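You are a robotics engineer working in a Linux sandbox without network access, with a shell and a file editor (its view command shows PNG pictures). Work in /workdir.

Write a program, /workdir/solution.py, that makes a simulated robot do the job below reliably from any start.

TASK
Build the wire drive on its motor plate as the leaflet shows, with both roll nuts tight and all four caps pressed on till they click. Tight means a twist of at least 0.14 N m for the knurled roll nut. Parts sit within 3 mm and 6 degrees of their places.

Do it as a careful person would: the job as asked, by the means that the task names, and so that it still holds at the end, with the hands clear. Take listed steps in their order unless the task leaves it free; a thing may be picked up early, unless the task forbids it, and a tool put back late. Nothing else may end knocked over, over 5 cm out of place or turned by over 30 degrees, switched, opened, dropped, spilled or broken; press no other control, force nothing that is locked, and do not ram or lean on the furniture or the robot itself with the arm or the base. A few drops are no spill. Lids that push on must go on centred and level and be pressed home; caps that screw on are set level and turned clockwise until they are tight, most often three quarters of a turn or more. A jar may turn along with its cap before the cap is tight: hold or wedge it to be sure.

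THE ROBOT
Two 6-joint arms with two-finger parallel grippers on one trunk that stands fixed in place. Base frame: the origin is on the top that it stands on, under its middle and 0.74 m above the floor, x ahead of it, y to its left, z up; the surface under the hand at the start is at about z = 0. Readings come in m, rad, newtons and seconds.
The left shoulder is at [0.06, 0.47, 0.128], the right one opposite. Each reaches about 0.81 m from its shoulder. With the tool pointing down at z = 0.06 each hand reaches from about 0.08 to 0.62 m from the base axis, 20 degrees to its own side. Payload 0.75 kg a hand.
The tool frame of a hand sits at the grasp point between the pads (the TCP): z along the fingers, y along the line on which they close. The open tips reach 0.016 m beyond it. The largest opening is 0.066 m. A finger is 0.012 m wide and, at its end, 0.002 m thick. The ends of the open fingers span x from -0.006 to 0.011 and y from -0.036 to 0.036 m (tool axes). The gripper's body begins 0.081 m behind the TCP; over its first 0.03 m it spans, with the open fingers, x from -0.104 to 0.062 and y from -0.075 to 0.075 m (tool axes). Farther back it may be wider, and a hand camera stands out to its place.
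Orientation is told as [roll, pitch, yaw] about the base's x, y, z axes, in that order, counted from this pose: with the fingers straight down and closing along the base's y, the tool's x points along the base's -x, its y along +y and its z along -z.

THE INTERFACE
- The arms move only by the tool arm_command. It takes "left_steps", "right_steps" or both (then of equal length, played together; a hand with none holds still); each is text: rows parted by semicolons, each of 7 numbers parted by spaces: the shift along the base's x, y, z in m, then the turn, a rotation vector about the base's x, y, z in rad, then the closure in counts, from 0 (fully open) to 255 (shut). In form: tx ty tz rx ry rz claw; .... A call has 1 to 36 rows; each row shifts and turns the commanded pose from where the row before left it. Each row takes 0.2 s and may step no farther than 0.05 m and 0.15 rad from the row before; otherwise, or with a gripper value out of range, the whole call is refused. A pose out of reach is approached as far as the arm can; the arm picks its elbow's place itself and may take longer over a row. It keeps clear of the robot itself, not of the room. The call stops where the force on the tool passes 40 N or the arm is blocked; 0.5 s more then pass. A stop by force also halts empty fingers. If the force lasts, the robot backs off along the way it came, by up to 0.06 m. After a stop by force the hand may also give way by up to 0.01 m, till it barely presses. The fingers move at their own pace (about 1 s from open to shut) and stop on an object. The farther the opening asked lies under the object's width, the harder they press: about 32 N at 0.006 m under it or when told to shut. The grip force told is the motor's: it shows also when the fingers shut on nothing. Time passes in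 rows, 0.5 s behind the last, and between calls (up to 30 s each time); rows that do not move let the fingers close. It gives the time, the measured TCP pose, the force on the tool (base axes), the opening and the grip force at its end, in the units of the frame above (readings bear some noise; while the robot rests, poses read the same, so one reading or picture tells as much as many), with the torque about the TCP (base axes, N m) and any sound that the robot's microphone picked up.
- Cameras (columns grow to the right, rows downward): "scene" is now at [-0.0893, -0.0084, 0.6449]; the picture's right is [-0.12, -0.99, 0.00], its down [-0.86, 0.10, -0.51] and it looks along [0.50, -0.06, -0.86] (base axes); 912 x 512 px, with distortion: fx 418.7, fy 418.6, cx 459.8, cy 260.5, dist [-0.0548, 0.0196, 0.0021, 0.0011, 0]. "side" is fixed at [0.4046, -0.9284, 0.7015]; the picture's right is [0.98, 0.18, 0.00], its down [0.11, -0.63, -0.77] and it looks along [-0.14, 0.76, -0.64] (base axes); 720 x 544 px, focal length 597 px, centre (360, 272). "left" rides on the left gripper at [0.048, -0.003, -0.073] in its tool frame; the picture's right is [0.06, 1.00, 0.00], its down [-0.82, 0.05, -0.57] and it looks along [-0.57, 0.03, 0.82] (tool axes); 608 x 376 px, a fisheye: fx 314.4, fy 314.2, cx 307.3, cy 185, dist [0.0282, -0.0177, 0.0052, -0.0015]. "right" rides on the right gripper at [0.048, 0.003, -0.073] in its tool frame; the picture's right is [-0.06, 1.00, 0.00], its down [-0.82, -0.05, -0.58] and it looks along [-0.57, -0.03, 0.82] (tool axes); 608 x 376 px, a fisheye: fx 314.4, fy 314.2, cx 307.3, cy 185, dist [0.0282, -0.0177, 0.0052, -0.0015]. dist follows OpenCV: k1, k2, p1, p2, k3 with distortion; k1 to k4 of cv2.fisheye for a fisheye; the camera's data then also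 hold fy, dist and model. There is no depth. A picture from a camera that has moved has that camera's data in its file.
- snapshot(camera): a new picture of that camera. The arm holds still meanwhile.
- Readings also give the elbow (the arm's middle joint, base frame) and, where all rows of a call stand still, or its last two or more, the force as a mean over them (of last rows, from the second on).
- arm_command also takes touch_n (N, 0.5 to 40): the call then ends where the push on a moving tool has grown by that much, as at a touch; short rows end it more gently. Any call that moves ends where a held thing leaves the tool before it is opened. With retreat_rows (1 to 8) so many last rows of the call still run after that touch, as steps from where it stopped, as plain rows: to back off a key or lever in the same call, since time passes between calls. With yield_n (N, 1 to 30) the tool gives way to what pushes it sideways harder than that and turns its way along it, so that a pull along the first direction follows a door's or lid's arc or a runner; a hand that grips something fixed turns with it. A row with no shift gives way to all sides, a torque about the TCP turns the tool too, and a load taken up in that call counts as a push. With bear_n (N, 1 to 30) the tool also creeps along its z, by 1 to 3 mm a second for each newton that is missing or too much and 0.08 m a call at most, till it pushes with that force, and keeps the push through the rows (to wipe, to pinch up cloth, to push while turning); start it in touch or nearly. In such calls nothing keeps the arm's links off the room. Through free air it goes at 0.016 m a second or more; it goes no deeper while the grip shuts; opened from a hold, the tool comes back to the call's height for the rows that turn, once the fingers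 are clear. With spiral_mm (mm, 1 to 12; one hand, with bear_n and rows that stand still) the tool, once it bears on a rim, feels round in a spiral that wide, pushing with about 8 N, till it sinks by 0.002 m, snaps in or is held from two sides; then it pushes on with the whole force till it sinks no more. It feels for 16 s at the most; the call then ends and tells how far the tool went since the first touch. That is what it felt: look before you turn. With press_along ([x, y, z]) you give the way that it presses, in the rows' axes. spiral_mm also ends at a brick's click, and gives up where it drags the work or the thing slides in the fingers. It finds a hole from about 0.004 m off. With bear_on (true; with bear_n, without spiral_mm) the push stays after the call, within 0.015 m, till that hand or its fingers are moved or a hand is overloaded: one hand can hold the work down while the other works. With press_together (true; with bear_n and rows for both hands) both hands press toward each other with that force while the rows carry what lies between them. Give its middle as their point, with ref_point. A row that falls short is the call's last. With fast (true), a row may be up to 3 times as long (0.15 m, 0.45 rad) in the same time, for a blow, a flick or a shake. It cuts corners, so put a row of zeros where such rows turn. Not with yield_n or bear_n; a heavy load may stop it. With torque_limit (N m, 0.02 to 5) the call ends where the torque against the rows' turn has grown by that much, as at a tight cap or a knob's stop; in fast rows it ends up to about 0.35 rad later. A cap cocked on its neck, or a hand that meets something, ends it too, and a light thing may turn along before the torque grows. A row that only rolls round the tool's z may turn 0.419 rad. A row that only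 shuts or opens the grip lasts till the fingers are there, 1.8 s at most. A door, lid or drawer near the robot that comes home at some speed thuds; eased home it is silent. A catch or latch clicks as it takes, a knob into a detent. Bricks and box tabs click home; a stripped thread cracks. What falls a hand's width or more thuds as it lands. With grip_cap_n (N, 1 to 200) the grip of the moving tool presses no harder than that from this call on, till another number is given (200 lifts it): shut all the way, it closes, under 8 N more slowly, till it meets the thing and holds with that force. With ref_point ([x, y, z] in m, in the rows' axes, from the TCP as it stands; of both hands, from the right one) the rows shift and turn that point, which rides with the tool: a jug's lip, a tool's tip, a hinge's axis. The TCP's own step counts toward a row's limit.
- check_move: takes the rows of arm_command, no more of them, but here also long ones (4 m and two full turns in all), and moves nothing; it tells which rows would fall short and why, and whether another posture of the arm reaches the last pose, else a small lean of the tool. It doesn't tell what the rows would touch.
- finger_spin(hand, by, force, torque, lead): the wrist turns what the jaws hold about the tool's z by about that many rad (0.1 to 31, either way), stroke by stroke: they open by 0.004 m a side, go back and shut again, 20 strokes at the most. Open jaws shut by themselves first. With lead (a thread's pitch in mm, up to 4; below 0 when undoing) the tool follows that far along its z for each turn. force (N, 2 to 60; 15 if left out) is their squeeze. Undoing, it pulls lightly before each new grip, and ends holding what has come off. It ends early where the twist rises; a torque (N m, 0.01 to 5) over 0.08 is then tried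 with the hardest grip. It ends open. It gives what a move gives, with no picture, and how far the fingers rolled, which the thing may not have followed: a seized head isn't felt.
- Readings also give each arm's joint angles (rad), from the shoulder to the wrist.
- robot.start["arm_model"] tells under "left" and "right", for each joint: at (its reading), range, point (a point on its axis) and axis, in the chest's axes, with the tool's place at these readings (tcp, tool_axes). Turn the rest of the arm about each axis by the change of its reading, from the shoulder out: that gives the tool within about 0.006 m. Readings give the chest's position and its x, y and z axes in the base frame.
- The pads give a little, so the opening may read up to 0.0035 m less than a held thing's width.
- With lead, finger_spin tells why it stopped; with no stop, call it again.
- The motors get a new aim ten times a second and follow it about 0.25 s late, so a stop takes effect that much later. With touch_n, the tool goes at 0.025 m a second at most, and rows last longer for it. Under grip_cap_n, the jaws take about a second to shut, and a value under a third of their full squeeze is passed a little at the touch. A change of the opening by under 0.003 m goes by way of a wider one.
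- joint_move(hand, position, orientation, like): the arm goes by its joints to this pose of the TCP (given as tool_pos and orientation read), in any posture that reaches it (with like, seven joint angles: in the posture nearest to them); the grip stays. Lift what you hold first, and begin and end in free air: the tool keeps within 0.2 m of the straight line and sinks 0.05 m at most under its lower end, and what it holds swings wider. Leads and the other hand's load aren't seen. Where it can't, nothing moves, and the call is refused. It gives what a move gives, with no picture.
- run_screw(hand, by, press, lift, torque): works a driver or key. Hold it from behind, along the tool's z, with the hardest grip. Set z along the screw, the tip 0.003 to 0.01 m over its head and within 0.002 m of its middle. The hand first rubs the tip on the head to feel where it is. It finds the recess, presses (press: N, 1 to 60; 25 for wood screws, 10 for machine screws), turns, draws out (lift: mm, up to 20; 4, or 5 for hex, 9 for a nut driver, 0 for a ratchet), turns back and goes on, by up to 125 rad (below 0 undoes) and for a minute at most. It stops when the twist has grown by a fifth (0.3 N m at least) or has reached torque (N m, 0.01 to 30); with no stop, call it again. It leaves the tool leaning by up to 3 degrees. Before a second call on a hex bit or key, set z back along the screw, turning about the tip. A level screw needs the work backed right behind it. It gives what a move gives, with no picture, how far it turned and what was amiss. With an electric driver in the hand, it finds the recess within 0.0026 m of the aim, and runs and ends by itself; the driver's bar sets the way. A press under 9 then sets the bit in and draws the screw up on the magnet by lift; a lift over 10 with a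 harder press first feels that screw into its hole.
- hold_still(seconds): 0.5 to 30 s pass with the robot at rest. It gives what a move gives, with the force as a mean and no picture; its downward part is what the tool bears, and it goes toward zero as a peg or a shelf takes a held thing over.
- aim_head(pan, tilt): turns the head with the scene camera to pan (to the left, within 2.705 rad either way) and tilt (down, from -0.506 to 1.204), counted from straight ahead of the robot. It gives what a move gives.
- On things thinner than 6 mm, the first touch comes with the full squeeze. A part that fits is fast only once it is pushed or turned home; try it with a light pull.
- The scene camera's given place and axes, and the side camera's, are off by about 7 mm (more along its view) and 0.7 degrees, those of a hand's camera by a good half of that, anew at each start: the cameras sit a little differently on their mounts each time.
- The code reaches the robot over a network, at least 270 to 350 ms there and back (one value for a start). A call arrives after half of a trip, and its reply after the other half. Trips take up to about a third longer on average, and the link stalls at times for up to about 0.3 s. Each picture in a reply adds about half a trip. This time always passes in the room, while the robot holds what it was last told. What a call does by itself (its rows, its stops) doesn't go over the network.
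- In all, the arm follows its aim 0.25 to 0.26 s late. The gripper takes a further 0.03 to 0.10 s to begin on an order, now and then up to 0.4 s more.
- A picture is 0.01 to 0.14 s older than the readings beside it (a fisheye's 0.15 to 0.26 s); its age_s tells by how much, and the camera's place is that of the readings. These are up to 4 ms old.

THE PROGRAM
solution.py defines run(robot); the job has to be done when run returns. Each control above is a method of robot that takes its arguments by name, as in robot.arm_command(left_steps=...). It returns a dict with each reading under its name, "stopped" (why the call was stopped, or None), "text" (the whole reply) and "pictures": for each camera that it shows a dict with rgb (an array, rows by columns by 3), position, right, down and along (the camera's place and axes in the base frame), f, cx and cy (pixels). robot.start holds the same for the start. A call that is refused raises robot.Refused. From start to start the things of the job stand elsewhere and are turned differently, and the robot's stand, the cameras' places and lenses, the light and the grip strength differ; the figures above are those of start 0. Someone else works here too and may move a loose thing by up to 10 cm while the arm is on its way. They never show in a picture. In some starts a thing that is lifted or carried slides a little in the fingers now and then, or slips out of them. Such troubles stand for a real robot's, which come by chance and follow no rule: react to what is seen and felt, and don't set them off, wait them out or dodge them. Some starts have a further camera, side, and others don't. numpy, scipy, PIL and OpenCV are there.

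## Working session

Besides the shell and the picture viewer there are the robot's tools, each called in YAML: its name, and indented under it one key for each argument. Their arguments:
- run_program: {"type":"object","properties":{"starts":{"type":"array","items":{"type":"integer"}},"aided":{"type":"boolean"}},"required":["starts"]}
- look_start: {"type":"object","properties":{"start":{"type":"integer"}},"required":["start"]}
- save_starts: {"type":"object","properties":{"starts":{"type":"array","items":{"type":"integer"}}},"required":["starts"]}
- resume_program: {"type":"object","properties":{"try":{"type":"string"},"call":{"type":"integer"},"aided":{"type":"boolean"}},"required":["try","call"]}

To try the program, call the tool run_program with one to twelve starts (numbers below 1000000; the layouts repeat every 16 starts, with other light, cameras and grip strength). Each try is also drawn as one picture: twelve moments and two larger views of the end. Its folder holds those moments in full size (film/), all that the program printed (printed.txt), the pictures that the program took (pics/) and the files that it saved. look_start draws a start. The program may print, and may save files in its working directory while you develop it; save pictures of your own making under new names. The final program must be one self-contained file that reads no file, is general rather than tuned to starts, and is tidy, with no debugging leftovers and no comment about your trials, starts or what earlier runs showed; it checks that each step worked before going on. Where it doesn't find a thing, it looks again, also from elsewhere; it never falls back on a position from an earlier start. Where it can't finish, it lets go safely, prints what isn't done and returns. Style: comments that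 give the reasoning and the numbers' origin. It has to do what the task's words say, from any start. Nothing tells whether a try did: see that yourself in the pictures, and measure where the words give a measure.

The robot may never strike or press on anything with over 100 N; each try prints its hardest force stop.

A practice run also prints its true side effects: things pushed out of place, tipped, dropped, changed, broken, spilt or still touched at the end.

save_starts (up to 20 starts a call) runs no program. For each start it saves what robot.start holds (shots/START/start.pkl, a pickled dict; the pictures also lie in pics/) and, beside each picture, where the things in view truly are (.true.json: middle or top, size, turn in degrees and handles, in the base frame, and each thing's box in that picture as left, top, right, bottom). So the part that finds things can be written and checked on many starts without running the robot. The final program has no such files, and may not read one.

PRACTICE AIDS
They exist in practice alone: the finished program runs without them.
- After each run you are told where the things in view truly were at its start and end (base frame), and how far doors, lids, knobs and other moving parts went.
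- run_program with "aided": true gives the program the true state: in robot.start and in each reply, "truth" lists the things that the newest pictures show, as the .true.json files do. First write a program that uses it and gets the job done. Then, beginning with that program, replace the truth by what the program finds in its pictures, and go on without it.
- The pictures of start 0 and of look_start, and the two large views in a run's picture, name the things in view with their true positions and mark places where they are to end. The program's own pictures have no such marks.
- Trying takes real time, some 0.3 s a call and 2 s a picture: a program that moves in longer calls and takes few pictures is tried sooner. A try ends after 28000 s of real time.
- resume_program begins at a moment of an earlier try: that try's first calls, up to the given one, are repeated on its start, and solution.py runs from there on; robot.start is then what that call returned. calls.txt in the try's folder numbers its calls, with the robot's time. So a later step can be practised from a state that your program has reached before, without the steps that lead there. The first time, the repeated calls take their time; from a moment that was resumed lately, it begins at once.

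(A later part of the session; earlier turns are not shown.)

```bash
cd /workdir; cat src/a_geometry.py src/b_shapes.py src/c_edges.py
```

```text
import math

import cv2
import numpy as np
from scipy.spatial import cKDTree

MM = 0.001
DEG = math.pi / 180
UP = np.array([0.0, 0.0, 1.0])
FINGERS_DOWN = np.diag([-1.0, 1.0, -1.0])      # the tool's axes at roll = pitch = yaw = 0


# ----------------------------------------------------------------------------------------------
# Poses (4 x 4 matrices) and cameras
# ----------------------------------------------------------------------------------------------

def rot(vector):
    return cv2.Rodrigues(np.asarray(vector, float))[0]


def rot_x(angle):
    return rot([angle, 0, 0])


def rot_y(angle):
    return rot([0, angle, 0])


def rot_z(angle):
    return rot([0, 0, angle])


def rotvec(matrix):
    skew = np.array([matrix[2, 1] - matrix[1, 2], matrix[0, 2] - matrix[2, 0], matrix[1, 0] - matrix[0, 1]]) / 2
    sine, cosine = np.linalg.norm(skew), (np.trace(matrix) - 1) / 2
    if cosine < -0.99:
        return cv2.Rodrigues(np.ascontiguousarray(matrix))[0].ravel()
    return skew if sine < 1e-9 else skew * math.atan2(sine, cosine) / sine


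def pose(position=(0, 0, 0), rotation=None):
    result = np.eye(4)
    result[:3, 3] = position
    if rotation is not None:
        result[:3, :3] = rotation
    return result


def inverse(frame):
    return pose(-frame[:3, :3].T @ frame[:3, 3], frame[:3, :3].T)


def apply(frame, points):
    return np.asarray(points, float) @ frame[:3, :3].T + frame[:3, 3]


def shifted(frame, shift):
    return pose(frame[:3, 3] + shift, frame[:3, :3])


def nudged(frame, step):
    """The frame after a small step (shift, turn) that is given in its own axes."""
    return frame @ pose(step[:3], rot(step[3:]))


def step_between(first, second):
    """The step that `nudged` needs to get from the first frame to the second."""
    relative = inverse(first) @ second
    return np.r_[relative[:3, 3], rotvec(relative[:3, :3])]


def yaw_of(frame):
    return math.atan2(frame[1, 0], frame[0, 0])


def wrap(angle, period=2 * math.pi):
    return (angle + period / 2) % period - period / 2


def unit(vectors):
    vectors = np.asarray(vectors, float)
    return vectors / (np.linalg.norm(vectors, axis=-1, keepdims=True) + 1e-12)


class Picture:
    """A picture with its lens. `told` is the camera's pose as the robot gives it."""

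    def __init__(self, data):
        self.rgb = np.ascontiguousarray(data["rgb"], dtype=np.uint8)
        self.height, self.width = self.rgb.shape[:2]
        left, _, right = np.linalg.svd(np.array([data["right"], data["down"], data["along"]], float).T)
        self.told = pose(data["position"], left @ right)
        self.focal = np.array([data["f"], data.get("fy", data["f"])], float)
        self.centre = np.array([data["cx"], data["cy"]], float)
        self.dist = np.array(data.get("dist", np.zeros(5)), float)
        self.fisheye = data.get("model") == "fisheye"

    def project(self, points):
        """Pixels of points that are given in the camera's axes."""
        k = self.dist
        if self.fisheye:
            radius = np.hypot(points[..., 0], points[..., 1]) + 1e-12
            angle = np.minimum(np.arctan2(radius, points[..., 2]), 1.5)
            a2 = angle * angle
            scale = angle * (1 + a2 * (k[0] + a2 * (k[1] + a2 * (k[2] + a2 * k[3])))) / radius
            plane = scale[..., None] * points[..., :2]
        else:
            depth = np.maximum(points[..., 2], 0.02)
            x, y = points[..., 0] / depth, points[..., 1] / depth
            r2 = np.minimum(x * x + y * y, 4.0)
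            gain = 1 + r2 * (k[0] + r2 * (k[1] + r2 * k[4]))
            plane = np.stack([x * gain + 2 * k[2] * x * y + k[3] * (r2 + 2 * x * x),
                              y * gain + k[2] * (r2 + 2 * y * y) + 2 * k[3] * x * y], -1)
        return plane * self.focal + self.centre

    def rays(self, pixels):
        """Unit rays through pixels, in the camera's axes."""
        plane = (np.asarray(pixels, float) - self.centre) / self.focal
        k = self.dist
        if self.fisheye:
            bent = np.linalg.norm(plane, axis=-1) + 1e-12
            angle = bent
            for _ in range(5):
                a2 = angle * angle
                angle = bent / (1 + a2 * (k[0] + a2 * (k[1] + a2 * (k[2] + a2 * k[3]))))
            return np.concatenate([plane * (np.sin(angle) / bent)[..., None], np.cos(angle)[..., None]], -1)
        flat = cv2.undistortPoints(plane.reshape(-1, 1, 2), np.eye(3), k).reshape(plane.shape)
        return unit(np.concatenate([flat, np.ones_like(flat[..., :1])], -1))


# ----------------------------------------------------------------------------------------------
# The arm's kinematics
# ----------------------------------------------------------------------------------------------

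class Kinematics:
    """Waist, shoulder, elbow and a spherical wrist, with lengths and limits from robot.start."""

    JOINTS = [0, 1, 3, 4, 5, 6]                # the third entry of arm_model is a dummy
    AXES = (2, 1, 1, 2, 1, 2)                  # each joint turns about its link's z or y

    def __init__(self, start, side):
        model = start["arm_model"][side]
        chest = np.array(start["chest position"], float)
        points = np.array(model["point"], float)[self.JOINTS] + chest
        left, _, right = np.linalg.svd(np.array(model["tool_axes"], float).T)
        tool = pose(np.array(model["tcp"]) + chest, left @ right)
        self.shoulder = points[1]
        self.upper_arm = np.linalg.norm(points[2] - points[1])
        self.forearm = np.linalg.norm(points[4] - points[2])
        self.hand = np.linalg.norm(tool[:3, 3] - points[4])
        angles = self.solve(tool)
        self.signs = np.sign(np.sum(self.jacobian(angles)[3:].T * np.array(model["axis"])[self.JOINTS], axis=1))
        self.zero = angles - self.signs * np.array(model["at"])[self.JOINTS]
        self.limits = np.sort([self.from_readings(end) for end in np.transpose(model["range"])], axis=0).T

    def from_readings(self, readings):
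        return self.zero + self.signs * np.array(readings, float)[self.JOINTS]

    def links(self, angles):
        """The frame behind each joint, and last the tool's."""
        frames, frame = [], pose(self.shoulder)
        for axis, length, angle in zip(self.AXES, (0, 0, self.upper_arm, self.forearm, 0, 0), angles):
            c, s = math.cos(angle), math.sin(angle)
            if axis == 2:
                frame = frame @ np.array([[c, -s, 0, 0], [s, c, 0, 0], [0, 0, 1, length], [0, 0, 0, 1]])
            else:
                frame = frame @ np.array([[c, 0, s, 0], [0, 1, 0, 0], [-s, 0, c, length], [0, 0, 0, 1]])
            frames.append(frame)
        return frames + [shifted(frame, frame[:3, 2] * self.hand)]

    def tool(self, angles):
        return self.links(angles)[-1]

    def jacobian(self, angles):
        frames = self.links(angles)
        axes = np.array([frame[:3, axis] for frame, axis in zip(frames, self.AXES)])
        levers = frames[-1][:3, 3] - np.array([frame[:3, 3] for frame in frames[:6]])
        return np.vstack([np.cross(axes, levers).T, axes.T])

    def solve(self, tool):
        """Joint angles with the elbow up, or None out of reach."""
        wrist = tool[:3, 3] - tool[:3, 2] * self.hand - self.shoulder
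        cosine = (wrist @ wrist - self.upper_arm ** 2 - self.forearm ** 2) / (2 * self.upper_arm * self.forearm)
        if cosine > 1.01:
            return None
        elbow = math.acos(min(cosine, 0.9999))
        waist = math.atan2(wrist[1], wrist[0])
        shoulder = (math.atan2(math.hypot(wrist[0], wrist[1]), wrist[2])
                    - math.atan2(self.forearm * math.sin(elbow), self.upper_arm + self.forearm * math.cos(elbow)))
        rest = (rot_z(waist) @ rot_y(shoulder + elbow)).T @ tool[:3, :3]
        return np.array([waist, shoulder, elbow, math.atan2(rest[1, 2], rest[0, 2]),
                         math.acos(np.clip(rest[2, 2], -1, 1)), math.atan2(rest[2, 1], -rest[2, 0])])

    def within_limits(self, angles, margin):
        return (angles is not None and np.all(angles > self.limits[:, 0] + margin)
                and np.all(angles < self.limits[:, 1] - margin))
from a_geometry import *


# ----------------------------------------------------------------------------------------------
# Shapes: rigid sets of convex solids, used to predict pictures and to check clearances
# ----------------------------------------------------------------------------------------------

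# Rough colours under white light. Only the sense of the contrast between two of them is relied on.
COLOURS = {
    "table": (140, 165, 190), "plate": (135, 135, 130), "steel": (160, 158, 150), "black": (45, 45, 45),
    "base": (70, 70, 70), "hole": (60, 60, 60), "white": (225, 220, 210), "red": (210, 65, 55),
    "orange": (225, 100, 40), "yellow": (225, 180, 40), "brass": (185, 135, 35), "blue": (55, 95, 170),
    "green": (45, 150, 70), "finger": (50, 50, 50), "unknown": (128, 128, 128),
}
MATERIALS = list(COLOURS)
MATERIAL = {name: index for index, name in enumerate(MATERIALS)}
ROUND = 32                                     # corners of a ring that stands for a circle


class Solid:
    """The convex body through a stack of rings with equally many corners (in mm)."""

    def __init__(self, rings, material, spacing=1.6):
        self.rings = np.array(rings, float) * MM
        self.material = MATERIAL[material]
        self.spacing = spacing * MM
        self.corners = self.rings.reshape(-1, 3)
        self.centre = self.corners.mean(axis=0)
        self.radius = np.linalg.norm(self.corners - self.centre, axis=1).max()
        here, beside = self.rings, np.roll(self.rings, -1, axis=1)
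        sides = np.cross(beside[1:] - here[:-1], here[1:] - beside[:-1]).reshape(-1, 3)
        ends = np.cross(here[[0, -1]], beside[[0, -1]]).sum(axis=1)
        anchors = np.vstack([here[:-1].reshape(-1, 3), here[[0, -1], 0]])
        normals = unit(np.vstack([sides, ends]) * 1e6)
        self.normals = normals * np.sign(np.sum(normals * (anchors - self.centre), axis=1))[:, None]
        self.offsets = np.sum(self.normals * anchors, axis=1)

    def moved(self, position=(0, 0, 0), rotation=None):
        return Solid(apply(pose(position, rotation), self.rings / MM), MATERIALS[self.material], self.spacing / MM)

    def edge_samples(self):
        """Rows of point, tangent, the two faces' normals, and 1 where the edge is only a facet of a round side."""
        count, corners = self.rings.shape[:2]
        smooth = corners == ROUND
        sides = self.normals[:-2].reshape(count - 1, corners, 3)
        rows = []

        def line(start, end, first, second, facet):
            number = max(1, int(np.linalg.norm(end - start) / self.spacing + 0.31))
            for i in range(number):
                rows.append(np.r_[start + (end - start) * (i + 0.5) / number, unit(end - start), first, second, facet])

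        for i, ring in enumerate(self.rings):
            stride = max(1, int(self.spacing / (np.linalg.norm(ring[1] - ring[0]) + 1e-9) + 0.31))
            for j in range(corners):
                below = sides[i - 1, j] if i > 0 else self.normals[-2]
                above = sides[i, j] if i < count - 1 else self.normals[-1]
                if not smooth:
                    line(ring[j], ring[(j + 1) % corners], below, above, 0)
                elif j % stride == 0:
                    rows.append(np.r_[ring[j], unit(ring[(j + 1) % corners] - ring[j - 1]), below, above, 0])
                if i < count - 1:
                    line(ring[j], self.rings[i + 1, j], sides[i, j - 1], sides[i, j], smooth)
        return np.array(rows)


def rectangle(x0, x1, y0, y1, z):
    return [(x0, y0, z), (x1, y0, z), (x1, y1, z), (x0, y1, z)]


def block(x0, x1, y0, y1, z0, z1, material, spacing=1.6):
    return Solid([rectangle(x0, x1, y0, y1, z0), rectangle(x0, x1, y0, y1, z1)], material, spacing)


def turned(profile, material, x=0.0, y=0.0, corners=ROUND):
    """A body of revolution from (radius, height) pairs; with few corners, a prism with a flat towards x."""
    angles = (np.arange(corners) + 0.5) * 2 * math.pi / corners
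    return Solid([np.c_[x + r * np.cos(angles), y + r * np.sin(angles), np.full(corners, z)] for r, z in profile],
                 material)


def disc(radius, z0, z1, material, x=0.0, y=0.0):
    return turned([(radius, z0), (radius, z1)], material, x, y)


class Shape:
    def __init__(self, solids):
        self.solids = list(solids)
        self.corners = np.vstack([solid.corners for solid in self.solids])
        self.centre = (self.corners.min(axis=0) + self.corners.max(axis=0)) / 2
        self.radius = np.linalg.norm(self.corners - self.centre, axis=1).max()
        samples = [solid.edge_samples() for solid in self.solids]
        self.edges = np.vstack(samples)
        self.edge_solid = np.repeat(np.arange(len(samples)), [len(rows) for rows in samples])
        points = np.vstack([self.corners, self.edges[:, :3]])
        self.cloud = points[np.unique(np.rint(points / (2.5 * MM)), axis=0, return_index=True)[1]]

    def distance(self, points):
        """A lower bound of each point's distance from the shape; negative inside."""
        result = np.full(len(points), np.inf)
        for solid in self.solids:
            result = np.minimum(result, (points @ solid.normals.T - solid.offsets).max(axis=1))
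        return result


def cast(bodies, rays):
    """What each ray from the origin meets first among (shape, pose) pairs.

    Gives the range, the body's and the solid's index (-1 for nothing), the material and the face's normal.
    """
    count = len(rays)
    depth, normal = np.full(count, np.inf), np.zeros((count, 3))
    body_index, solid_index = np.full(count, -1), np.full(count, -1)
    material = np.full(count, MATERIAL["table"])
    for b, (shape, frame) in enumerate(bodies):
        origin, local = inverse(frame)[:3, 3], rays @ frame[:3, :3]
        for s, solid in enumerate(shape.solids):
            towards = solid.centre - origin
            along = local @ towards
            near = np.flatnonzero((towards @ towards - along * along < solid.radius ** 2) & (along > -solid.radius))
            if not len(near):
                continue
            slope = local[near] @ solid.normals.T
            slope[slope == 0] = 1e-12
            reach = (solid.offsets - solid.normals @ origin) / slope
            entries = np.where(slope < 0, reach, -np.inf)
            face, enter = entries.argmax(axis=1), entries.max(axis=1)
            leave = np.where(slope > 0, reach, np.inf).min(axis=1)
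            hit = (enter < leave) & (leave > 0) & (enter < depth[near])
            rows = near[hit]
            depth[rows], body_index[rows], solid_index[rows], material[rows] = enter[hit], b, s, solid.material
            normal[rows] = solid.normals[face[hit]] @ frame[:3, :3].T
    return depth, body_index, solid_index, material, normal
from b_shapes import *


# ----------------------------------------------------------------------------------------------
# Fitting a shape's pose to the edges in a picture
# ----------------------------------------------------------------------------------------------

def contrast_table():
    """For each pair of materials, the way the colour must change from the first to the second (0: any way).

    Black is darker than anything under any light, and paint keeps its hue; bare metal may look like anything.
    """
    paints = ("red", "orange", "yellow", "brass", "blue", "green")
    table = np.zeros((len(MATERIALS), len(MATERIALS), 3), np.float32)
    for a, first in enumerate(MATERIALS):
        for b, second in enumerate(MATERIALS):
            change = np.subtract(COLOURS[second], COLOURS[first]).astype(float)
            dark = [name in ("black", "finger") for name in (first, second)]
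            if first == second or all(dark) or "hole" in (first, second):
                continue
            if {first, second} == {"blue", "table"}:
                table[a, b] = unit(change)
            elif first in paints or second in paints:
                table[a, b] = unit(change - change.mean())
            elif any(dark) and "steel" not in (first, second):
                table[a, b] = unit(change)
    return table


CONTRAST = contrast_table()


def gradients(picture):
    """Colour change per pixel along columns and rows, relative to the brightness nearby."""
    if not hasattr(picture, "slopes"):
        image = cv2.GaussianBlur(picture.rgb.astype(np.float32), (0, 0), 0.6)
        level = cv2.blur(image.mean(axis=2), (25, 25))[..., None] + 50.0
        picture.slopes = [cv2.Scharr(image, -1, *order) * (5.0 / level) for order in ((1, 0), (0, 1))]
    return picture.slopes


def edge_strength(along_columns, along_rows, normal, contrast):
    """How strongly the colour changes across an edge's normal, in the expected sense and not along the edge."""
    nx, ny = normal[..., :1], normal[..., 1:]
    across, along = along_columns * nx + along_rows * ny, along_rows * nx - along_columns * ny
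    size = np.sqrt(np.einsum("...c,...c->...", across, across))
    askew = np.sqrt(np.einsum("...c,...c->...", along, along))
    sense = np.einsum("...c,...c->...", across, np.broadcast_to(contrast, across.shape)) >= -0.05 * size
    return size, np.maximum(size - 1.3 * askew, 0) * sense


def saturate(strength):
    """0 for the grain of a picture (under 2 levels per pixel), towards 1 for any clear edge."""
    strength = np.maximum(strength - 2.0, 0)
    return strength / (strength + 6.0)


class Outline:
    """The edges that `bodies`, a list of (shape, pose in a common frame), show with that frame at `frame`."""

    def __init__(self, picture, bodies, frame, others=(), creases=0.4):
        self.picture = picture
        rows = np.vstack([np.c_[apply(at, shape.edges[:, :3]),
                                (shape.edges[:, 3:12].reshape(-1, 3) @ at[:3, :3].T).reshape(-1, 9),
                                shape.edges[:, 12], np.full(len(shape.edges), b), shape.edge_solid]
                          for b, (shape, at) in enumerate(bodies)])
        view = inverse(frame)[:3, 3] - rows[:, :3]
        first, second = np.sum(rows[:, 6:9] * view, axis=1) > 0, np.sum(rows[:, 9:12] * view, axis=1) > 0
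        rows = rows[np.where(rows[:, 12] > 0, first != second, first | second)]
        points = apply(frame, rows[:, :3])
        pixels = picture.project(points)
        inside = np.all((pixels > 4) & (pixels < (picture.width - 5, picture.height - 5)), axis=1)
        rows, points, pixels = rows[inside], points[inside], pixels[inside]
        tangent = unit(picture.project(points + rows[:, 3:6] @ frame[:3, :3].T * 1e-5) - pixels)
        normal = np.c_[-tangent[:, 1], tangent[:, 0]]

        # A ray to either side of each sample tells whether it is in view and what it parts.
        scene = [(shape, frame @ at) for shape, at in bodies] + list(others)
        rays = picture.rays(np.vstack([pixels - 1.2 * normal, pixels + 1.2 * normal])) if len(rows) else points
        depth, body, solid, material, face = (np.stack(np.split(value, 2)) for value in cast(scene, rays))
        distance = np.linalg.norm(points, axis=1)
        own = (body == rows[:, 13]) & (solid == rows[:, 14])
        slack = 0.0015 + 4 * distance / picture.focal[0]
        visible = own.any(axis=0) & np.all(own | (depth > distance - slack), axis=0)
        visible &= np.all(material != MATERIAL["unknown"], axis=0)
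        folded = (np.sum(face[0] * face[1], axis=1) < 0.8) | (depth.max(axis=0) > distance + 2 * slack)
        weight = np.where(material[0] != material[1], 1.0, creases * folded) * visible
        keep = weight > 0
        self.points, self.pixels, self.normal, self.weight = rows[keep, :3], pixels[keep], normal[keep], weight[keep]
        self.material = material[:, keep]
        self.body = rows[keep, 13].astype(int)
        self.contrast = CONTRAST[self.material[0], self.material[1]]

    def shift_scores(self, reach, samples=160):
        """The mean edge response for every shift of the whole outline by up to `reach` pixels."""
        size = 2 * reach + 1
        total = np.zeros((size, size), np.float32)
        chosen = np.unique(np.linspace(0, len(self.points) - 1, samples).astype(int)) if len(self.points) else []
        slopes = gradients(self.picture)
        for i in chosen:
            column, row = np.rint(self.pixels[i]).astype(int) - reach
            top, left = max(row, 0), max(column, 0)
            windows = [slope[top:row + size, left:column + size] for slope in slopes]
            response = saturate(edge_strength(*windows, self.normal[i].astype(np.float32), self.contrast[i])[1])
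            total[top - row:top - row + response.shape[0], left - column:left - column + response.shape[1]] += (
                self.weight[i] * response)
        return cv2.GaussianBlur(total, (0, 0), 1.0) / max(self.weight[chosen].sum(), 1.0)

    def candidates(self, reach):
        """Offsets along each normal at which the picture has an edge, and how clear each one is."""
        offsets = np.arange(-reach, reach + 0.01, 0.5)
        grid = (self.pixels[:, None] + offsets[None, :, None] * self.normal[:, None]).astype(np.float32)
        samples = [cv2.remap(slope, grid, None, cv2.INTER_CUBIC) for slope in gradients(self.picture)]
        size, strength = edge_strength(*samples, self.normal[:, None], self.contrast[:, None])
        before, middle, after = size[:, :-4], size[:, 2:-2], size[:, 4:]
        peak = (middle >= size[:, 1:-3]) & (middle > size[:, 3:-1])
        fine = 0.5 * (after - before) / np.maximum(2 * middle - before - after, 1e-3)
        return offsets[2:-2] + np.clip(fine, -0.5, 0.5), saturate(strength[:, 2:-2]) * peak


class Fit:
    """A fitted pose, the information matrix of its step (own axes), and the share of edges that were found."""

    def __init__(self, frame, information=np.zeros((6, 6)), score=0.0, count=0):
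        self.frame, self.information, self.score, self.count = frame, information, score, count


def pixel_slopes(picture, frame, points):
    """Pixels of points and their derivatives by a step of the frame."""
    seen = apply(frame, points)
    pixels = picture.project(seen)
    by_shift = np.stack([(picture.project(seen + frame[:3, k] * 1e-5) - pixels) / 1e-5 for k in range(3)], axis=2)
    return pixels, np.concatenate([by_shift, np.cross(points[:, None], by_shift)], axis=2)


def sure(*sigmas, about=np.eye(4)):
    """The information about a frame's step, from the standard deviations of the step of `about`, which it carries."""
    back = about[:3, :3].T
    carried = np.block([[back, back @ np.cross(about[:3, 3], np.eye(3))], [np.zeros((3, 3)), back]])
    return carried.T @ np.diag(1.0 / np.square(sigmas)) @ carried


def fit_edges(picture, bodies, frame, prior, others=(), search=0, creases=0.4, centre=None, widths=(3.0, 1.2)):
    """Moves `frame` (in the camera's axes) till the bodies' edges lie on the picture's.

    `prior` is the information about the pose `centre` (the start, if left out); `search` is how many pixels
    the whole outline is first slid about; `widths` are the pixel distances within which edges attract.
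    """
    centre = frame if centre is None else centre
    noise = 1.2                                # px; neighbouring samples share their errors
    if search:
        outline = Outline(picture, bodies, frame, others, creases)
        if len(outline.points) < 8:
            return Fit(frame)
        scores = outline.shift_scores(search)
        shift = np.array(np.unravel_index(scores.argmax(), scores.shape)[::-1]) - search
        for _ in range(2):
            pixels, slopes = pixel_slopes(picture, frame, outline.points)
            slopes = slopes.reshape(-1, 6)
            frame = nudged(frame, np.linalg.solve(slopes.T @ slopes / len(pixels) * 4 + prior,
                                                  slopes.T @ (outline.pixels + shift - pixels).ravel() / len(pixels) * 4))
    result = Fit(frame)
    for width in widths:
        outline = Outline(picture, bodies, frame, others, creases)
        if len(outline.points) < 8:
            return Fit(frame)
        places, clearness = outline.candidates(math.ceil(2.5 * width) + 1)
        every = np.arange(len(places))
        for sigma in width * np.array([1.0, 0.85, 0.7, 0.6, 0.5, 0.5]):
            pixels, slopes = pixel_slopes(picture, frame, outline.points)
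            gaps = places - np.sum((pixels - outline.pixels) * outline.normal, axis=1)[:, None]
            pull = clearness * np.exp(-0.5 * (gaps / sigma) ** 2)
            best = pull.argmax(axis=1)
            gap, weight = gaps[every, best], pull[every, best] * outline.weight / noise ** 2
            across = np.einsum("nk,nkj->nj", outline.normal, slopes)
            information = across.T @ (across * weight[:, None])
            frame = nudged(frame, np.linalg.solve(information + prior,
                                                  across.T @ (weight * gap) + prior @ step_between(frame, centre)))
        found = np.minimum(clearness[every, best] * 2.0, 1.0) * np.exp(-0.5 * gap ** 2)
        result = Fit(frame, information, float(found @ outline.weight / outline.weight.sum()), len(found))
        result.outline, result.gap, result.found, result.weight = outline, gap, found, weight  # dev
    return result
```

```bash
cd /workdir; cat src/d_models.py src/e_calibration.py src/f_arm.py
```

```text
from c_edges import *


# ----------------------------------------------------------------------------------------------
# The kit, the hand and the surroundings. All sizes are in mm, measured by fitting these very
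# shapes to hand-camera pictures. The plate's frame has its origin in the middle guide's socket
# on the top face, with x towards the leaflet.
# ----------------------------------------------------------------------------------------------

PLATE_HEIGHT = 69 * MM


def plate_shape():
    def outline(z):
        angles = np.array([0, 26, 64, 90]) * DEG
        centres = ((82.1, 102.5), (-52.75, 102.5), (-52.75, -102.5), (82.1, -102.5))
        return [(x + 9.2 * math.cos(a + k * math.pi / 2), y + 9.2 * math.sin(a + k * math.pi / 2), z)
                for k, (x, y) in enumerate(centres) for a in angles]

    def cheeks(x, y, yaw, half, inner, outer, height):
        """Two walls that face each other, each with its lead-in."""
        wall = Solid([rectangle(-half, half, inner, outer, 0), rectangle(-half, half, inner, outer, height - 2.35),
                      rectangle(-half, half, outer - 0.1, outer, height)], "black")
        return [wall.moved((x, y, 0), rot_z((yaw + turn) * DEG)) for turn in (0, 180)]

    solids = [Solid([outline(-6), outline(0)], "plate", 3.0), block(-66.1, 95.2, -122.2, 122.2, -70.5, -64.6, "base", 4.0),
              disc(9.25, 0, 3.1, "plate", -34), turned([(5.66, 0), (5.66, 19.7)], "plate", -34, corners=4),
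              turned([(5.66, 19.7), (3.54, 22.2)], "steel", -34, corners=4)]
    for y in (-90, 0, 90):
        solids += cheeks(0, y, 0, 9.35, 9.5, 12.34, 8.4) + cheeks(0, y, 90, 9.5, 6.3, 9.35, 8.4)
    for side in (1, -1):
        solids += cheeks(25.9, 69 * side, 90, 3.6, 6.0, 9.7, 10.7)
        solids.append(block(19.9, 31.9, 69 * side - 3.6, 69 * side + 3.6, 0, 1.0, "black"))
        for x in (46.4, 77.4):
            solids += cheeks(x, 84 * side, 0, 3.5, 8.65, 12.2, 19.8)
            solids.append(block(x - 3.5, x + 3.5, 84 * side - 8.65, 84 * side + 8.65, 0, 8.9, "black"))
        solids += [disc(3.15, 0, 1.2, "steel", -50.8, 100.7 * side), disc(8.4, 0, 3.1, "plate", 19, 40 * side),
                   disc(11.2, 0, 3.1, "plate", -20, 40 * side), disc(4.9, 0, 26, "plate", -20, 40 * side),
                   turned([(3.9, 26), (1.9, 30.3)], "steel", -20, 40 * side),
                   disc(9.5, 0, 3.1, "plate", 60, 20 * side), disc(3.9, 0, 28.9, "plate", 60, 20 * side),
                   turned([(3.9, 28.9), (2.05, 31.4)], "steel", 60, 20 * side)]
    return Shape(solids)


def teeth(count, root, tip, root_half, tip_half, height, material):
    tooth = Solid([[(root - 0.5, -root_half, z), (tip, -tip_half, z), (tip, tip_half, z), (root - 0.5, root_half, z)]
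                   for z in (0, height)], material, 2.0)
    return [tooth.moved(rotation=rot_z(2 * math.pi * k / count)) for k in range(count)]


def guide_solids(material, noses):
    return [block(-5.75, 5.75, -8.75, 8.75, 0, 30, material)] + [
        turned([(3.9, 8.75), (1.7, 8.75 + abs(length))], material).moved((0, 0, 18), rot_x(-math.copysign(90, length) * DEG))
        for length in noses]


def pressure_arm_solids(material, side):
    """The origin is the pivot. `side` is 1 for the arm on the left and -1 for its mirror image."""
    return [disc(8.8, 0, 21, material), disc(4.3, 18, 21.03, "hole"),
            block(0, 45.6, -6.3, 6.3, 0, 8.6, material).moved(rotation=rot_z(math.atan2(20 * side, -41))),
            disc(9.3, 0, 9.3, material, -41, 20 * side),
            turned([(4.95, 9.3), (4.95, 25.8), (3.55, 28.5)], "steel", -41, 20 * side),
            block(-38.8, -29, 20 * side, 64 * side, 0, 8.6, material),
            block(-38.7, -29.1, 58 * side, 69.8 * side, 0, 20, material)]


def tensioner_solids():
    return [solid.moved((0, 0, 11), rot_y(90 * DEG)) for solid in (
        turned([(11.9, 16.85), (11.9, 33)], "red", corners=8), disc(8.1, -23.7, 16.85, "steel"),
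        turned([(11.9, -27.8), (11.9, -23.7)], "steel", corners=8), disc(3.9, -33, -27.8, "steel"))]


class Grip:
    """Where a part can be pinched: over (x, y), with the fingertips down to the height `floor`.

    `yaw` is that of the hand, in degrees (0 closes along the part's y; None for any), `width` what lies between.
    """

    def __init__(self, width, floor, yaw=None, x=0.0, y=0.0, fitting=True):
        self.width, self.point = width * MM, np.array([x, y, floor]) * MM
        self.yaws = np.arange(0, 360, 15) * DEG if yaw is None else np.array([yaw, yaw + 180]) * DEG
        self.wide = max(self.width + 14 * MM, 36 * MM)         # the fingers come down so wide, with the part in view
        self.loose = self.width + 7 * MM       # and open no wider than this among the parts on the plate
        self.fitting = fitting                 # firm enough to fit the part, not just to move it


class Kind:
    """A kind of part. Its frame is under its bore or middle, turned as the plate's when it is fitted.

    `period` is the turn in degrees after which it looks the same (0: round), and `lead` how far above its seat
    it first meets its pin or socket.
    """

    def __init__(self, name, solids, period, lead, *grips):
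        self.name, self.shape, self.period, self.lead, self.grips = name, Shape(solids), period * DEG, lead * MM, grips


PLATE = plate_shape()
PINION = Kind("motor pinion", [disc(13.9, 0, 8.4, "black"), disc(8.3, 8.4, 23.5, "black"),
                               block(-4.1, 4.1, -4.1, 4.1, 22.5, 23.53, "hole")]
              + teeth(16, 13.9, 17.9, 1.63, 0.25, 8.4, "black"), 90, 19.5, Grip(16.6, 11))
GEAR = Kind("drive gear", [disc(23.8, 0, 9.6, "steel"), disc(10, 9.6, 21.2, "steel"), disc(5.35, 20, 21.23, "hole")]
            + teeth(26, 23.8, 27.8, 0.8, 0.4, 9.6, "steel"), 360 / 26, 27.5, Grip(20, 12))
FEED_ROLL = Kind("feed roll", [disc(19.7, 0, 11.8, "steel"), disc(18.5, 10, 11.82, "red"), disc(10.6, 10, 11.84, "steel")],
                 0, 12, Grip(40, 2))
NUT = Kind("roll nut", [disc(13.4, 6, 15, "black"), disc(8.5, 0, 6, "black")], 0, 7, Grip(26, 6))
GUIDE_GRIPS = Grip(12, 16, 90), Grip(18, 23, 0, fitting=False)
OUTLET_GUIDE = Kind("outlet guide", guide_solids("brass", [16]), 360, 8.5, *GUIDE_GRIPS)
MIDDLE_GUIDE = Kind("middle guide", guide_solids("blue", [7, -7]), 180, 8.5, *GUIDE_GRIPS)
INLET_GUIDE = Kind("inlet guide", guide_solids("white", [-16]), 360, 8.5, *GUIDE_GRIPS)
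YELLOW_ARM = Kind("yellow pressure arm", pressure_arm_solids("yellow", -1), 360, 28.5, Grip(17.6, 10.5))
ORANGE_ARM = Kind("orange pressure arm", pressure_arm_solids("orange", 1), 360, 28.5, Grip(17.6, 10.5))
PIVOT_CAP = Kind("pivot cap", [turned([(8.5, 0), (8.5, 10.2), (6.7, 13.2)], "white")], 0, 8, Grip(17, 2))
PRESSURE_ROLL = Kind("pressure roll", [disc(17.85, 0, 12, "steel"), disc(14.8, 9, 12.02, "base"),
                                       disc(9, 9, 12.04, "steel"), disc(5.6, 9, 12.06, "hole")], 0, 20, Grip(36, 2))
ROLL_CAP = Kind("roll cap", [turned([(9.5, 0), (9.5, 10.2), (7.7, 13.2)], "green")], 0, 8, Grip(19, 2))
TENSIONER = Kind("spring tensioner", tensioner_solids(), 360, 11, Grip(16.2, 4, 0, x=-2))

# The leaflet's steps 2 to 11, each part with its seat on the plate.
STEPS = [(kind, pose(np.array(seat) * MM)) for kind, *seats in (
    (PINION, (-34, 0, 3)),
    (GEAR, (-20, -40, 3), (-20, 40, 3)),
    (FEED_ROLL, (-20, -40, 13), (-20, 40, 13)),
    (NUT, (-20, -40, 25), (-20, 40, 25)),
    (OUTLET_GUIDE, (0, -90, 1)), (MIDDLE_GUIDE, (0, 0, 1)), (INLET_GUIDE, (0, 90, 1)),
    (YELLOW_ARM, (60, -20, 3)), (ORANGE_ARM, (60, 20, 3)),
    (PIVOT_CAP, (60, -20, 25), (60, 20, 25)),
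    (PRESSURE_ROLL, (19, -40, 13), (19, 40, 13)),
    (ROLL_CAP, (19, -40, 25), (19, 40, 25)),
    (TENSIONER, (65, -84, 6), (65, 84, 6)),
) for seat in seats]
KINDS = list(dict.fromkeys(kind for kind, _ in STEPS))

# One finger in the tool's axes, with its pad at y = 0: the wedge whose edges are fitted, and its rounder root.
FINGER = Shape([Solid([rectangle(-19.3, 18.3, 5.0, 24.6, -35), rectangle(-1.26, 8.69, 0, 1.7, 14.8)], "finger", 1.2)])
FINGER_ROOT = Shape([Solid([rectangle(-28, 31, 3, 25, -62), rectangle(-28, 31, 3, 25, -42),
                            rectangle(-22, 23, 3, 23, -32)], "unknown", 50)])
# What needs room, after the robot's description: a finger, and the rail, wrist, bracket and camera.
FINGER_HULL = Shape([Solid([rectangle(-28, 31, 0, 28, -81), rectangle(-28, 31, 0, 28, -42),
                            rectangle(-3, 10, 0, 2, 16)], "unknown", 50)])
HAND = Shape([block(-22, 28, -75, 75, -112, -81, "unknown", 50), block(-40, 35, -40, 40, -235, -105, "unknown", 50),
              block(-104, -30, -28, 28, -160, -90, "unknown", 50), block(25, 66, -14, 14, -100, -68, "unknown", 50)])
FINGERTIP = np.array([3.0, 0, 16.0]) * MM      # the middle of the fingers' ends
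FINGERTIP_HALF = 5 * MM

# The leaflet, an A3 card, leans away from the plate; its frame is in the middle of its foot.
LEAFLET_LEAN = rot_y(25 * DEG)
LEAFLET = Shape([block(0, 4, -210, 210, 0, 297, "white", 6.0).moved(rotation=LEAFLET_LEAN)])


def finger_poses(width):
    return [pose((0, width / 2, 0)), pose((0, -width / 2, 0), np.diag([1.0, -1.0, 1.0]))]
from d_models import *


# ----------------------------------------------------------------------------------------------
# Calibration. The motors' readings are off by some degrees and the hand cameras by some mm, anew
# at each start. Every sighting of the fingers, the plate or a part on the table narrows that down.
# ----------------------------------------------------------------------------------------------

class Thing:
    """Something that rests at a known height and lean; its place and yaw are estimated."""

    def __init__(self, kind, frame):
        self.kind, self.frame = kind, frame


class Calibration:
    PRIOR = np.array([20, 15, 15, 60, 25, 50, 3, 3, 3, 5, 5, 5]) * 1e-3    # six joints (rad), the mount (m, rad)
    ENCODER = 0.9e-3                           # rad: steps of 1.5 mrad and a little backlash

    def __init__(self, arms):
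        self.arms = list(arms)
        self.sightings = []

    @staticmethod
    def slopes(arm, angles, frame):
        """How a pose seems to step (in its own axes) in the hand camera as each of the arm's 12 errors grows."""
        links = arm.kinematics.links(angles + arm.errors[:6])
        camera = links[-1] @ arm.mount
        frame = links[-1] if frame is None else frame
        axes = np.vstack([[link[:3, axis] for link, axis in zip(links, Kinematics.AXES)], np.zeros((3, 3)), camera[:3, :3].T])
        shifts = np.cross(axes, frame[:3, 3] - np.array([link[:3, 3] for link in links[:6] + [camera] * 6]))
        shifts[6:9] = camera[:3, :3].T
        return -np.vstack([(shifts @ frame[:3, :3]).T, (axes @ frame[:3, :3]).T]), inverse(camera) @ frame

    def add(self, arm, angles, thing, fit, size):
        """Takes in a fit of a thing that is about 2 `size` across; `thing` is None for the arm's own fingers."""
        ray = inverse(fit.frame)[:3, 3]
        doubt = np.zeros((6, 6))               # errors that all edge samples share: blur, the shape's own faults
        doubt[:3, :3] = np.outer(ray, ray) * (0.2 * MM / size) ** 2 + np.eye(3) * (0.15 * MM) ** 2
        doubt[3:, 3:] = np.eye(3) * (0.2 * MM / size) ** 2
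        if thing is not None:
            by_joint = self.slopes(arm, angles, thing.frame)[0][:, :6]
            doubt += by_joint @ by_joint.T * self.ENCODER ** 2
        information = np.linalg.solve(np.eye(6) + fit.information @ doubt, fit.information)
        if self.sightings and self.sightings[-1][2] is thing and np.abs(self.sightings[-1][1] - angles).max() < 0.03:
            self.sightings.pop()               # a second look from the same place has the same errors
        self.sightings.append((arm, angles, thing, fit.frame, information))
        self.solve()

    def solve(self, rounds=3):
        things = list(dict.fromkeys(thing for _, _, thing, _, _ in self.sightings if thing is not None))
        first = 12 * len(self.arms)
        for number in range(rounds):
            weights = np.r_[np.tile(self.PRIOR ** -2.0, len(self.arms)), np.tile([1.0, 1.0, 10.0], len(things))]
            normal = np.diag(weights)
            pull = -weights * np.r_[np.concatenate([arm.errors for arm in self.arms]), np.zeros(3 * len(things))]
            for count, (arm, angles, thing, seen, information) in enumerate(self.sightings, 1):
                slopes, expected = self.slopes(arm, angles, None if thing is None else thing.frame)
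                columns = 12 * self.arms.index(arm) + np.arange(12)
                if thing is None:
                    slopes[:, :6] = 0
                else:
                    axes = thing.frame[:3, :3]
                    slopes = np.c_[slopes, np.r_[axes[0], 0, 0, 0], np.r_[axes[1], 0, 0, 0], np.r_[0, 0, 0, axes[2]]]
                    columns = np.r_[columns, first + 3 * things.index(thing) + np.arange(3)]
                gap = step_between(expected, seen)
                # A sighting that disagrees with the rest fades; the newest gets one round to make its case.
                fresh = number == 0 and count == len(self.sightings)
                weighted = slopes.T @ information / (1.0 if fresh else 1 + gap @ information @ gap / 20)
                normal[np.ix_(columns, columns)] += weighted @ slopes
                pull[columns] += weighted @ gap
            covariance = np.linalg.inv(normal)
            change = covariance @ pull
            for i, arm in enumerate(self.arms):
                own = slice(12 * i, 12 * i + 12)
                arm.errors, arm.doubt = arm.errors + change[own], covariance[own, own]
            for thing, (x, y, yaw) in zip(things, change[first:].reshape(-1, 3)):
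                thing.frame = pose(thing.frame[:3, 3] + (x, y, 0), rot_z(yaw) @ thing.frame[:3, :3])
from e_calibration import *


# ----------------------------------------------------------------------------------------------
# One arm
# ----------------------------------------------------------------------------------------------

class Setback(Exception):
    """A step went wrong in a way that another attempt may mend."""


class Arm:
    """Moves an arm by true poses, making up for the errors of its readings and for its soft, sticky joints."""

    OPEN = 66 * MM
    STIFFNESS = np.array([43, 265, 227, 78, 37, 10.4])     # N m / rad of the servos

    def __init__(self, robot, side):
        self.robot, self.side = robot, side
        self.kinematics = Kinematics(robot.start, side)
        self.errors, self.doubt = np.zeros(12), np.diag(Calibration.PRIOR ** 2)
        self.take(robot.start)
        self.lens = Picture(robot.start["pictures"][side])
        self.told_mount = inverse(self.tool) @ self.lens.told
        self.opening = self.OPEN               # as commanded; `width` is what is read
        self.aim = None                        # the joint angles that the servos are told, where known

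    def take(self, reply):
        self.readings = reply[self.side + "_joint angles"]
        self.angles = self.kinematics.from_readings(self.readings)
        self.width = reply[self.side + "_gripper_width"]
        self.force = np.array(reply[self.side + "_wrist_force"], float)
        self.moment = np.array(reply[self.side + "_moment"], float)
        return reply

    def accept(self, reply):
        """Takes a move's readings and gives its text. A stop is a setback, and leaves the aim unknown."""
        self.take(reply)
        if reply["stopped"] or "out of reach" in reply["text"]:
            self.aim = None
            raise Setback("the %s arm stopped: %s" % (self.side, reply["stopped"] or "out of reach"))
        return reply["text"]

    @property
    def mount(self):
        return nudged(self.told_mount, self.errors[6:])

    @property
    def tool(self):
        return self.tool_at(self.angles)

    def tool_at(self, angles):
        return self.kinematics.tool(angles + self.errors[:6])

    def angles_for(self, tool, margin=0.03):
        """What the joints read at a true pose; None where the arm can't get there."""
        angles = self.kinematics.solve(tool)
        if angles is None:
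            return None
        angles = wrap(angles - self.errors[:6])
        # The robot won't straighten the elbow to under 0.15 rad, and a straight wrist would spin the forearm.
        bent = min(angles[2], angles[4]) > 0.2 + margin
        return angles if bent and self.kinematics.within_limits(angles, margin) else None

    def reach(self, tool):
        angles = self.angles_for(tool, 0.0)
        if angles is None:
            raise Setback("out of the %s arm's reach" % self.side)
        return angles

    def lag(self, angles, sense):
        """Reading minus aim at rest: the sag under the arm's weight, less the friction's play (both measured)."""
        links = self.kinematics.links(angles)
        outward = np.array([math.cos(angles[0]), math.sin(angles[0]), 0])
        elbow, wrist, tip = ((links[i][:3, 3] - links[0][:3, 3]) @ outward for i in (2, 4, 6))
        sag = np.array([0, 37 * wrist, 28 * (wrist - elbow), 0, 150 * (tip - wrist), 0])
        play = np.array([3.5, 1.5 + 25 * wrist, 7.5, 4, 5, 2.7])
        return (sag - sense * play) * 1e-3

    def aims_along(self, path, pushes=0.0):
        """The aims that take the joints through `path`, while the tool pushes down by so many newtons."""
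        aims, settled, sense = [], self.angles.copy(), np.zeros(6)
        for angles, push in zip(path, np.broadcast_to(pushes, len(path))):
            turning = np.abs(angles - settled) > 0.0007        # half a step of the encoders
            sense[turning] = np.sign(angles - settled)[turning]
            settled[turning] = angles[turning]
            strain = -push * self.kinematics.jacobian(angles + self.errors[:6])[2] / self.STIFFNESS
            if push:
                sense[1:3] = np.sign(strain[1:3])
            aims.append(settled - self.lag(settled, sense) + strain)
        return aims

    def rows(self, aims):
        """A row for each aim, and more where a step is too long."""
        if self.aim is None:
            self.relax()
        rows, last = [], self.kinematics.tool(self.aim)
        claw = 255 * (1 - min(self.opening / self.OPEN, 1.0))
        for aim in aims:
            tool = self.kinematics.tool(aim)
            step = np.r_[tool[:3, 3] - last[:3, 3], rotvec(tool[:3, :3] @ last[:3, :3].T)]
            count = 1 + int(max(np.linalg.norm(step[:3]) / 0.049, np.linalg.norm(step[3:]) / 0.149))
            rows += [" ".join("%.6f" % value for value in step / count) + " %.0f" % claw] * count
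            last = tool
        self.aim = aims[-1]
        return [{self.side + "_steps": "; ".join(rows[first:first + 36])} for first in range(0, len(rows), 36)]

    def send(self, aims):
        return "".join(self.accept(self.robot.arm_command(**steps)) for steps in self.rows(aims))

    def put(self, aim):
        """Sets an aim close by. Rows come to rest with a scatter of 1 mm, joint_move with a third of that."""
        tool = self.kinematics.tool(aim)
        turn = tool[:3, :3] @ FINGERS_DOWN
        orientation = [math.atan2(turn[2, 1], turn[2, 2]), -math.asin(turn[2, 0]), yaw_of(turn)]
        try:
            reply = self.robot.joint_move(hand=self.side, position=tool[:3, 3].tolist(), orientation=orientation,
                                          like=self.readings)
        except self.robot.Refused:
            log("joint_move refused", traceback.format_exc()[-200:])  # dev
            if self.aim is None:
                self.aim = self.angles
            return self.send([aim])
        self.aim = aim
        return self.accept(reply)

    def relax(self):
        """Aims at where the arm is, so that it neither moves nor presses."""
        self.put(self.aims_along([self.angles])[0])

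    def follow(self, path):
        """Goes through joint angles in free air."""
        aims = self.aims_along(path)
        if len(aims) > 1:
            self.send(aims[:-1])
        self.put(aims[-1])
        if np.abs(self.angles - path[-1]).max() > 0.04:
            raise Setback("the %s arm fell short" % self.side)

    def go(self, goal, pace=12 * MM):
        """Goes along the straight line to a pose."""
        start = self.tool
        step = step_between(start, goal)
        count = max(2, math.ceil(np.linalg.norm(step[:3]) / pace), math.ceil(np.linalg.norm(step[3:]) / 0.12))
        self.follow([self.reach(nudged(start, step * (i + 1) / count)) for i in range(count)])

    def come_down_to(self, goal):
        """Arrives from 5 mm above and a little aside, so that every joint has just turned the same way as ever.

        A joint at rest breaks loose with a jump of about 1 mm at the tool, so no finer trim is had without that.
        """
        run_up = self.reach(shifted(goal, 5 * MM * UP)) + (0.007, 0, 0, -0.014, 0, 0.014)
        for aim in self.aims_along([run_up, self.reach(goal)]):
            self.put(aim)
        DBG['servo'].append(dict(side=self.side, n=DBG['n'], want=self.reach(goal), run_up=run_up, q=self.angles))  # dev

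    def sink(self, depth):
        """Goes on straight down after `come_down_to`, with each joint's lag left as it is."""
        self.put(self.aim + self.reach(shifted(self.tool, -depth * UP)) - self.angles)

    def push(self, newtons):
        return self.send(self.aims_along([self.angles] * 2, newtons))

    def set_opening(self, opening):
        if self.aim is None:
            self.relax()
        self.opening = opening
        return self.send([self.aim])
```

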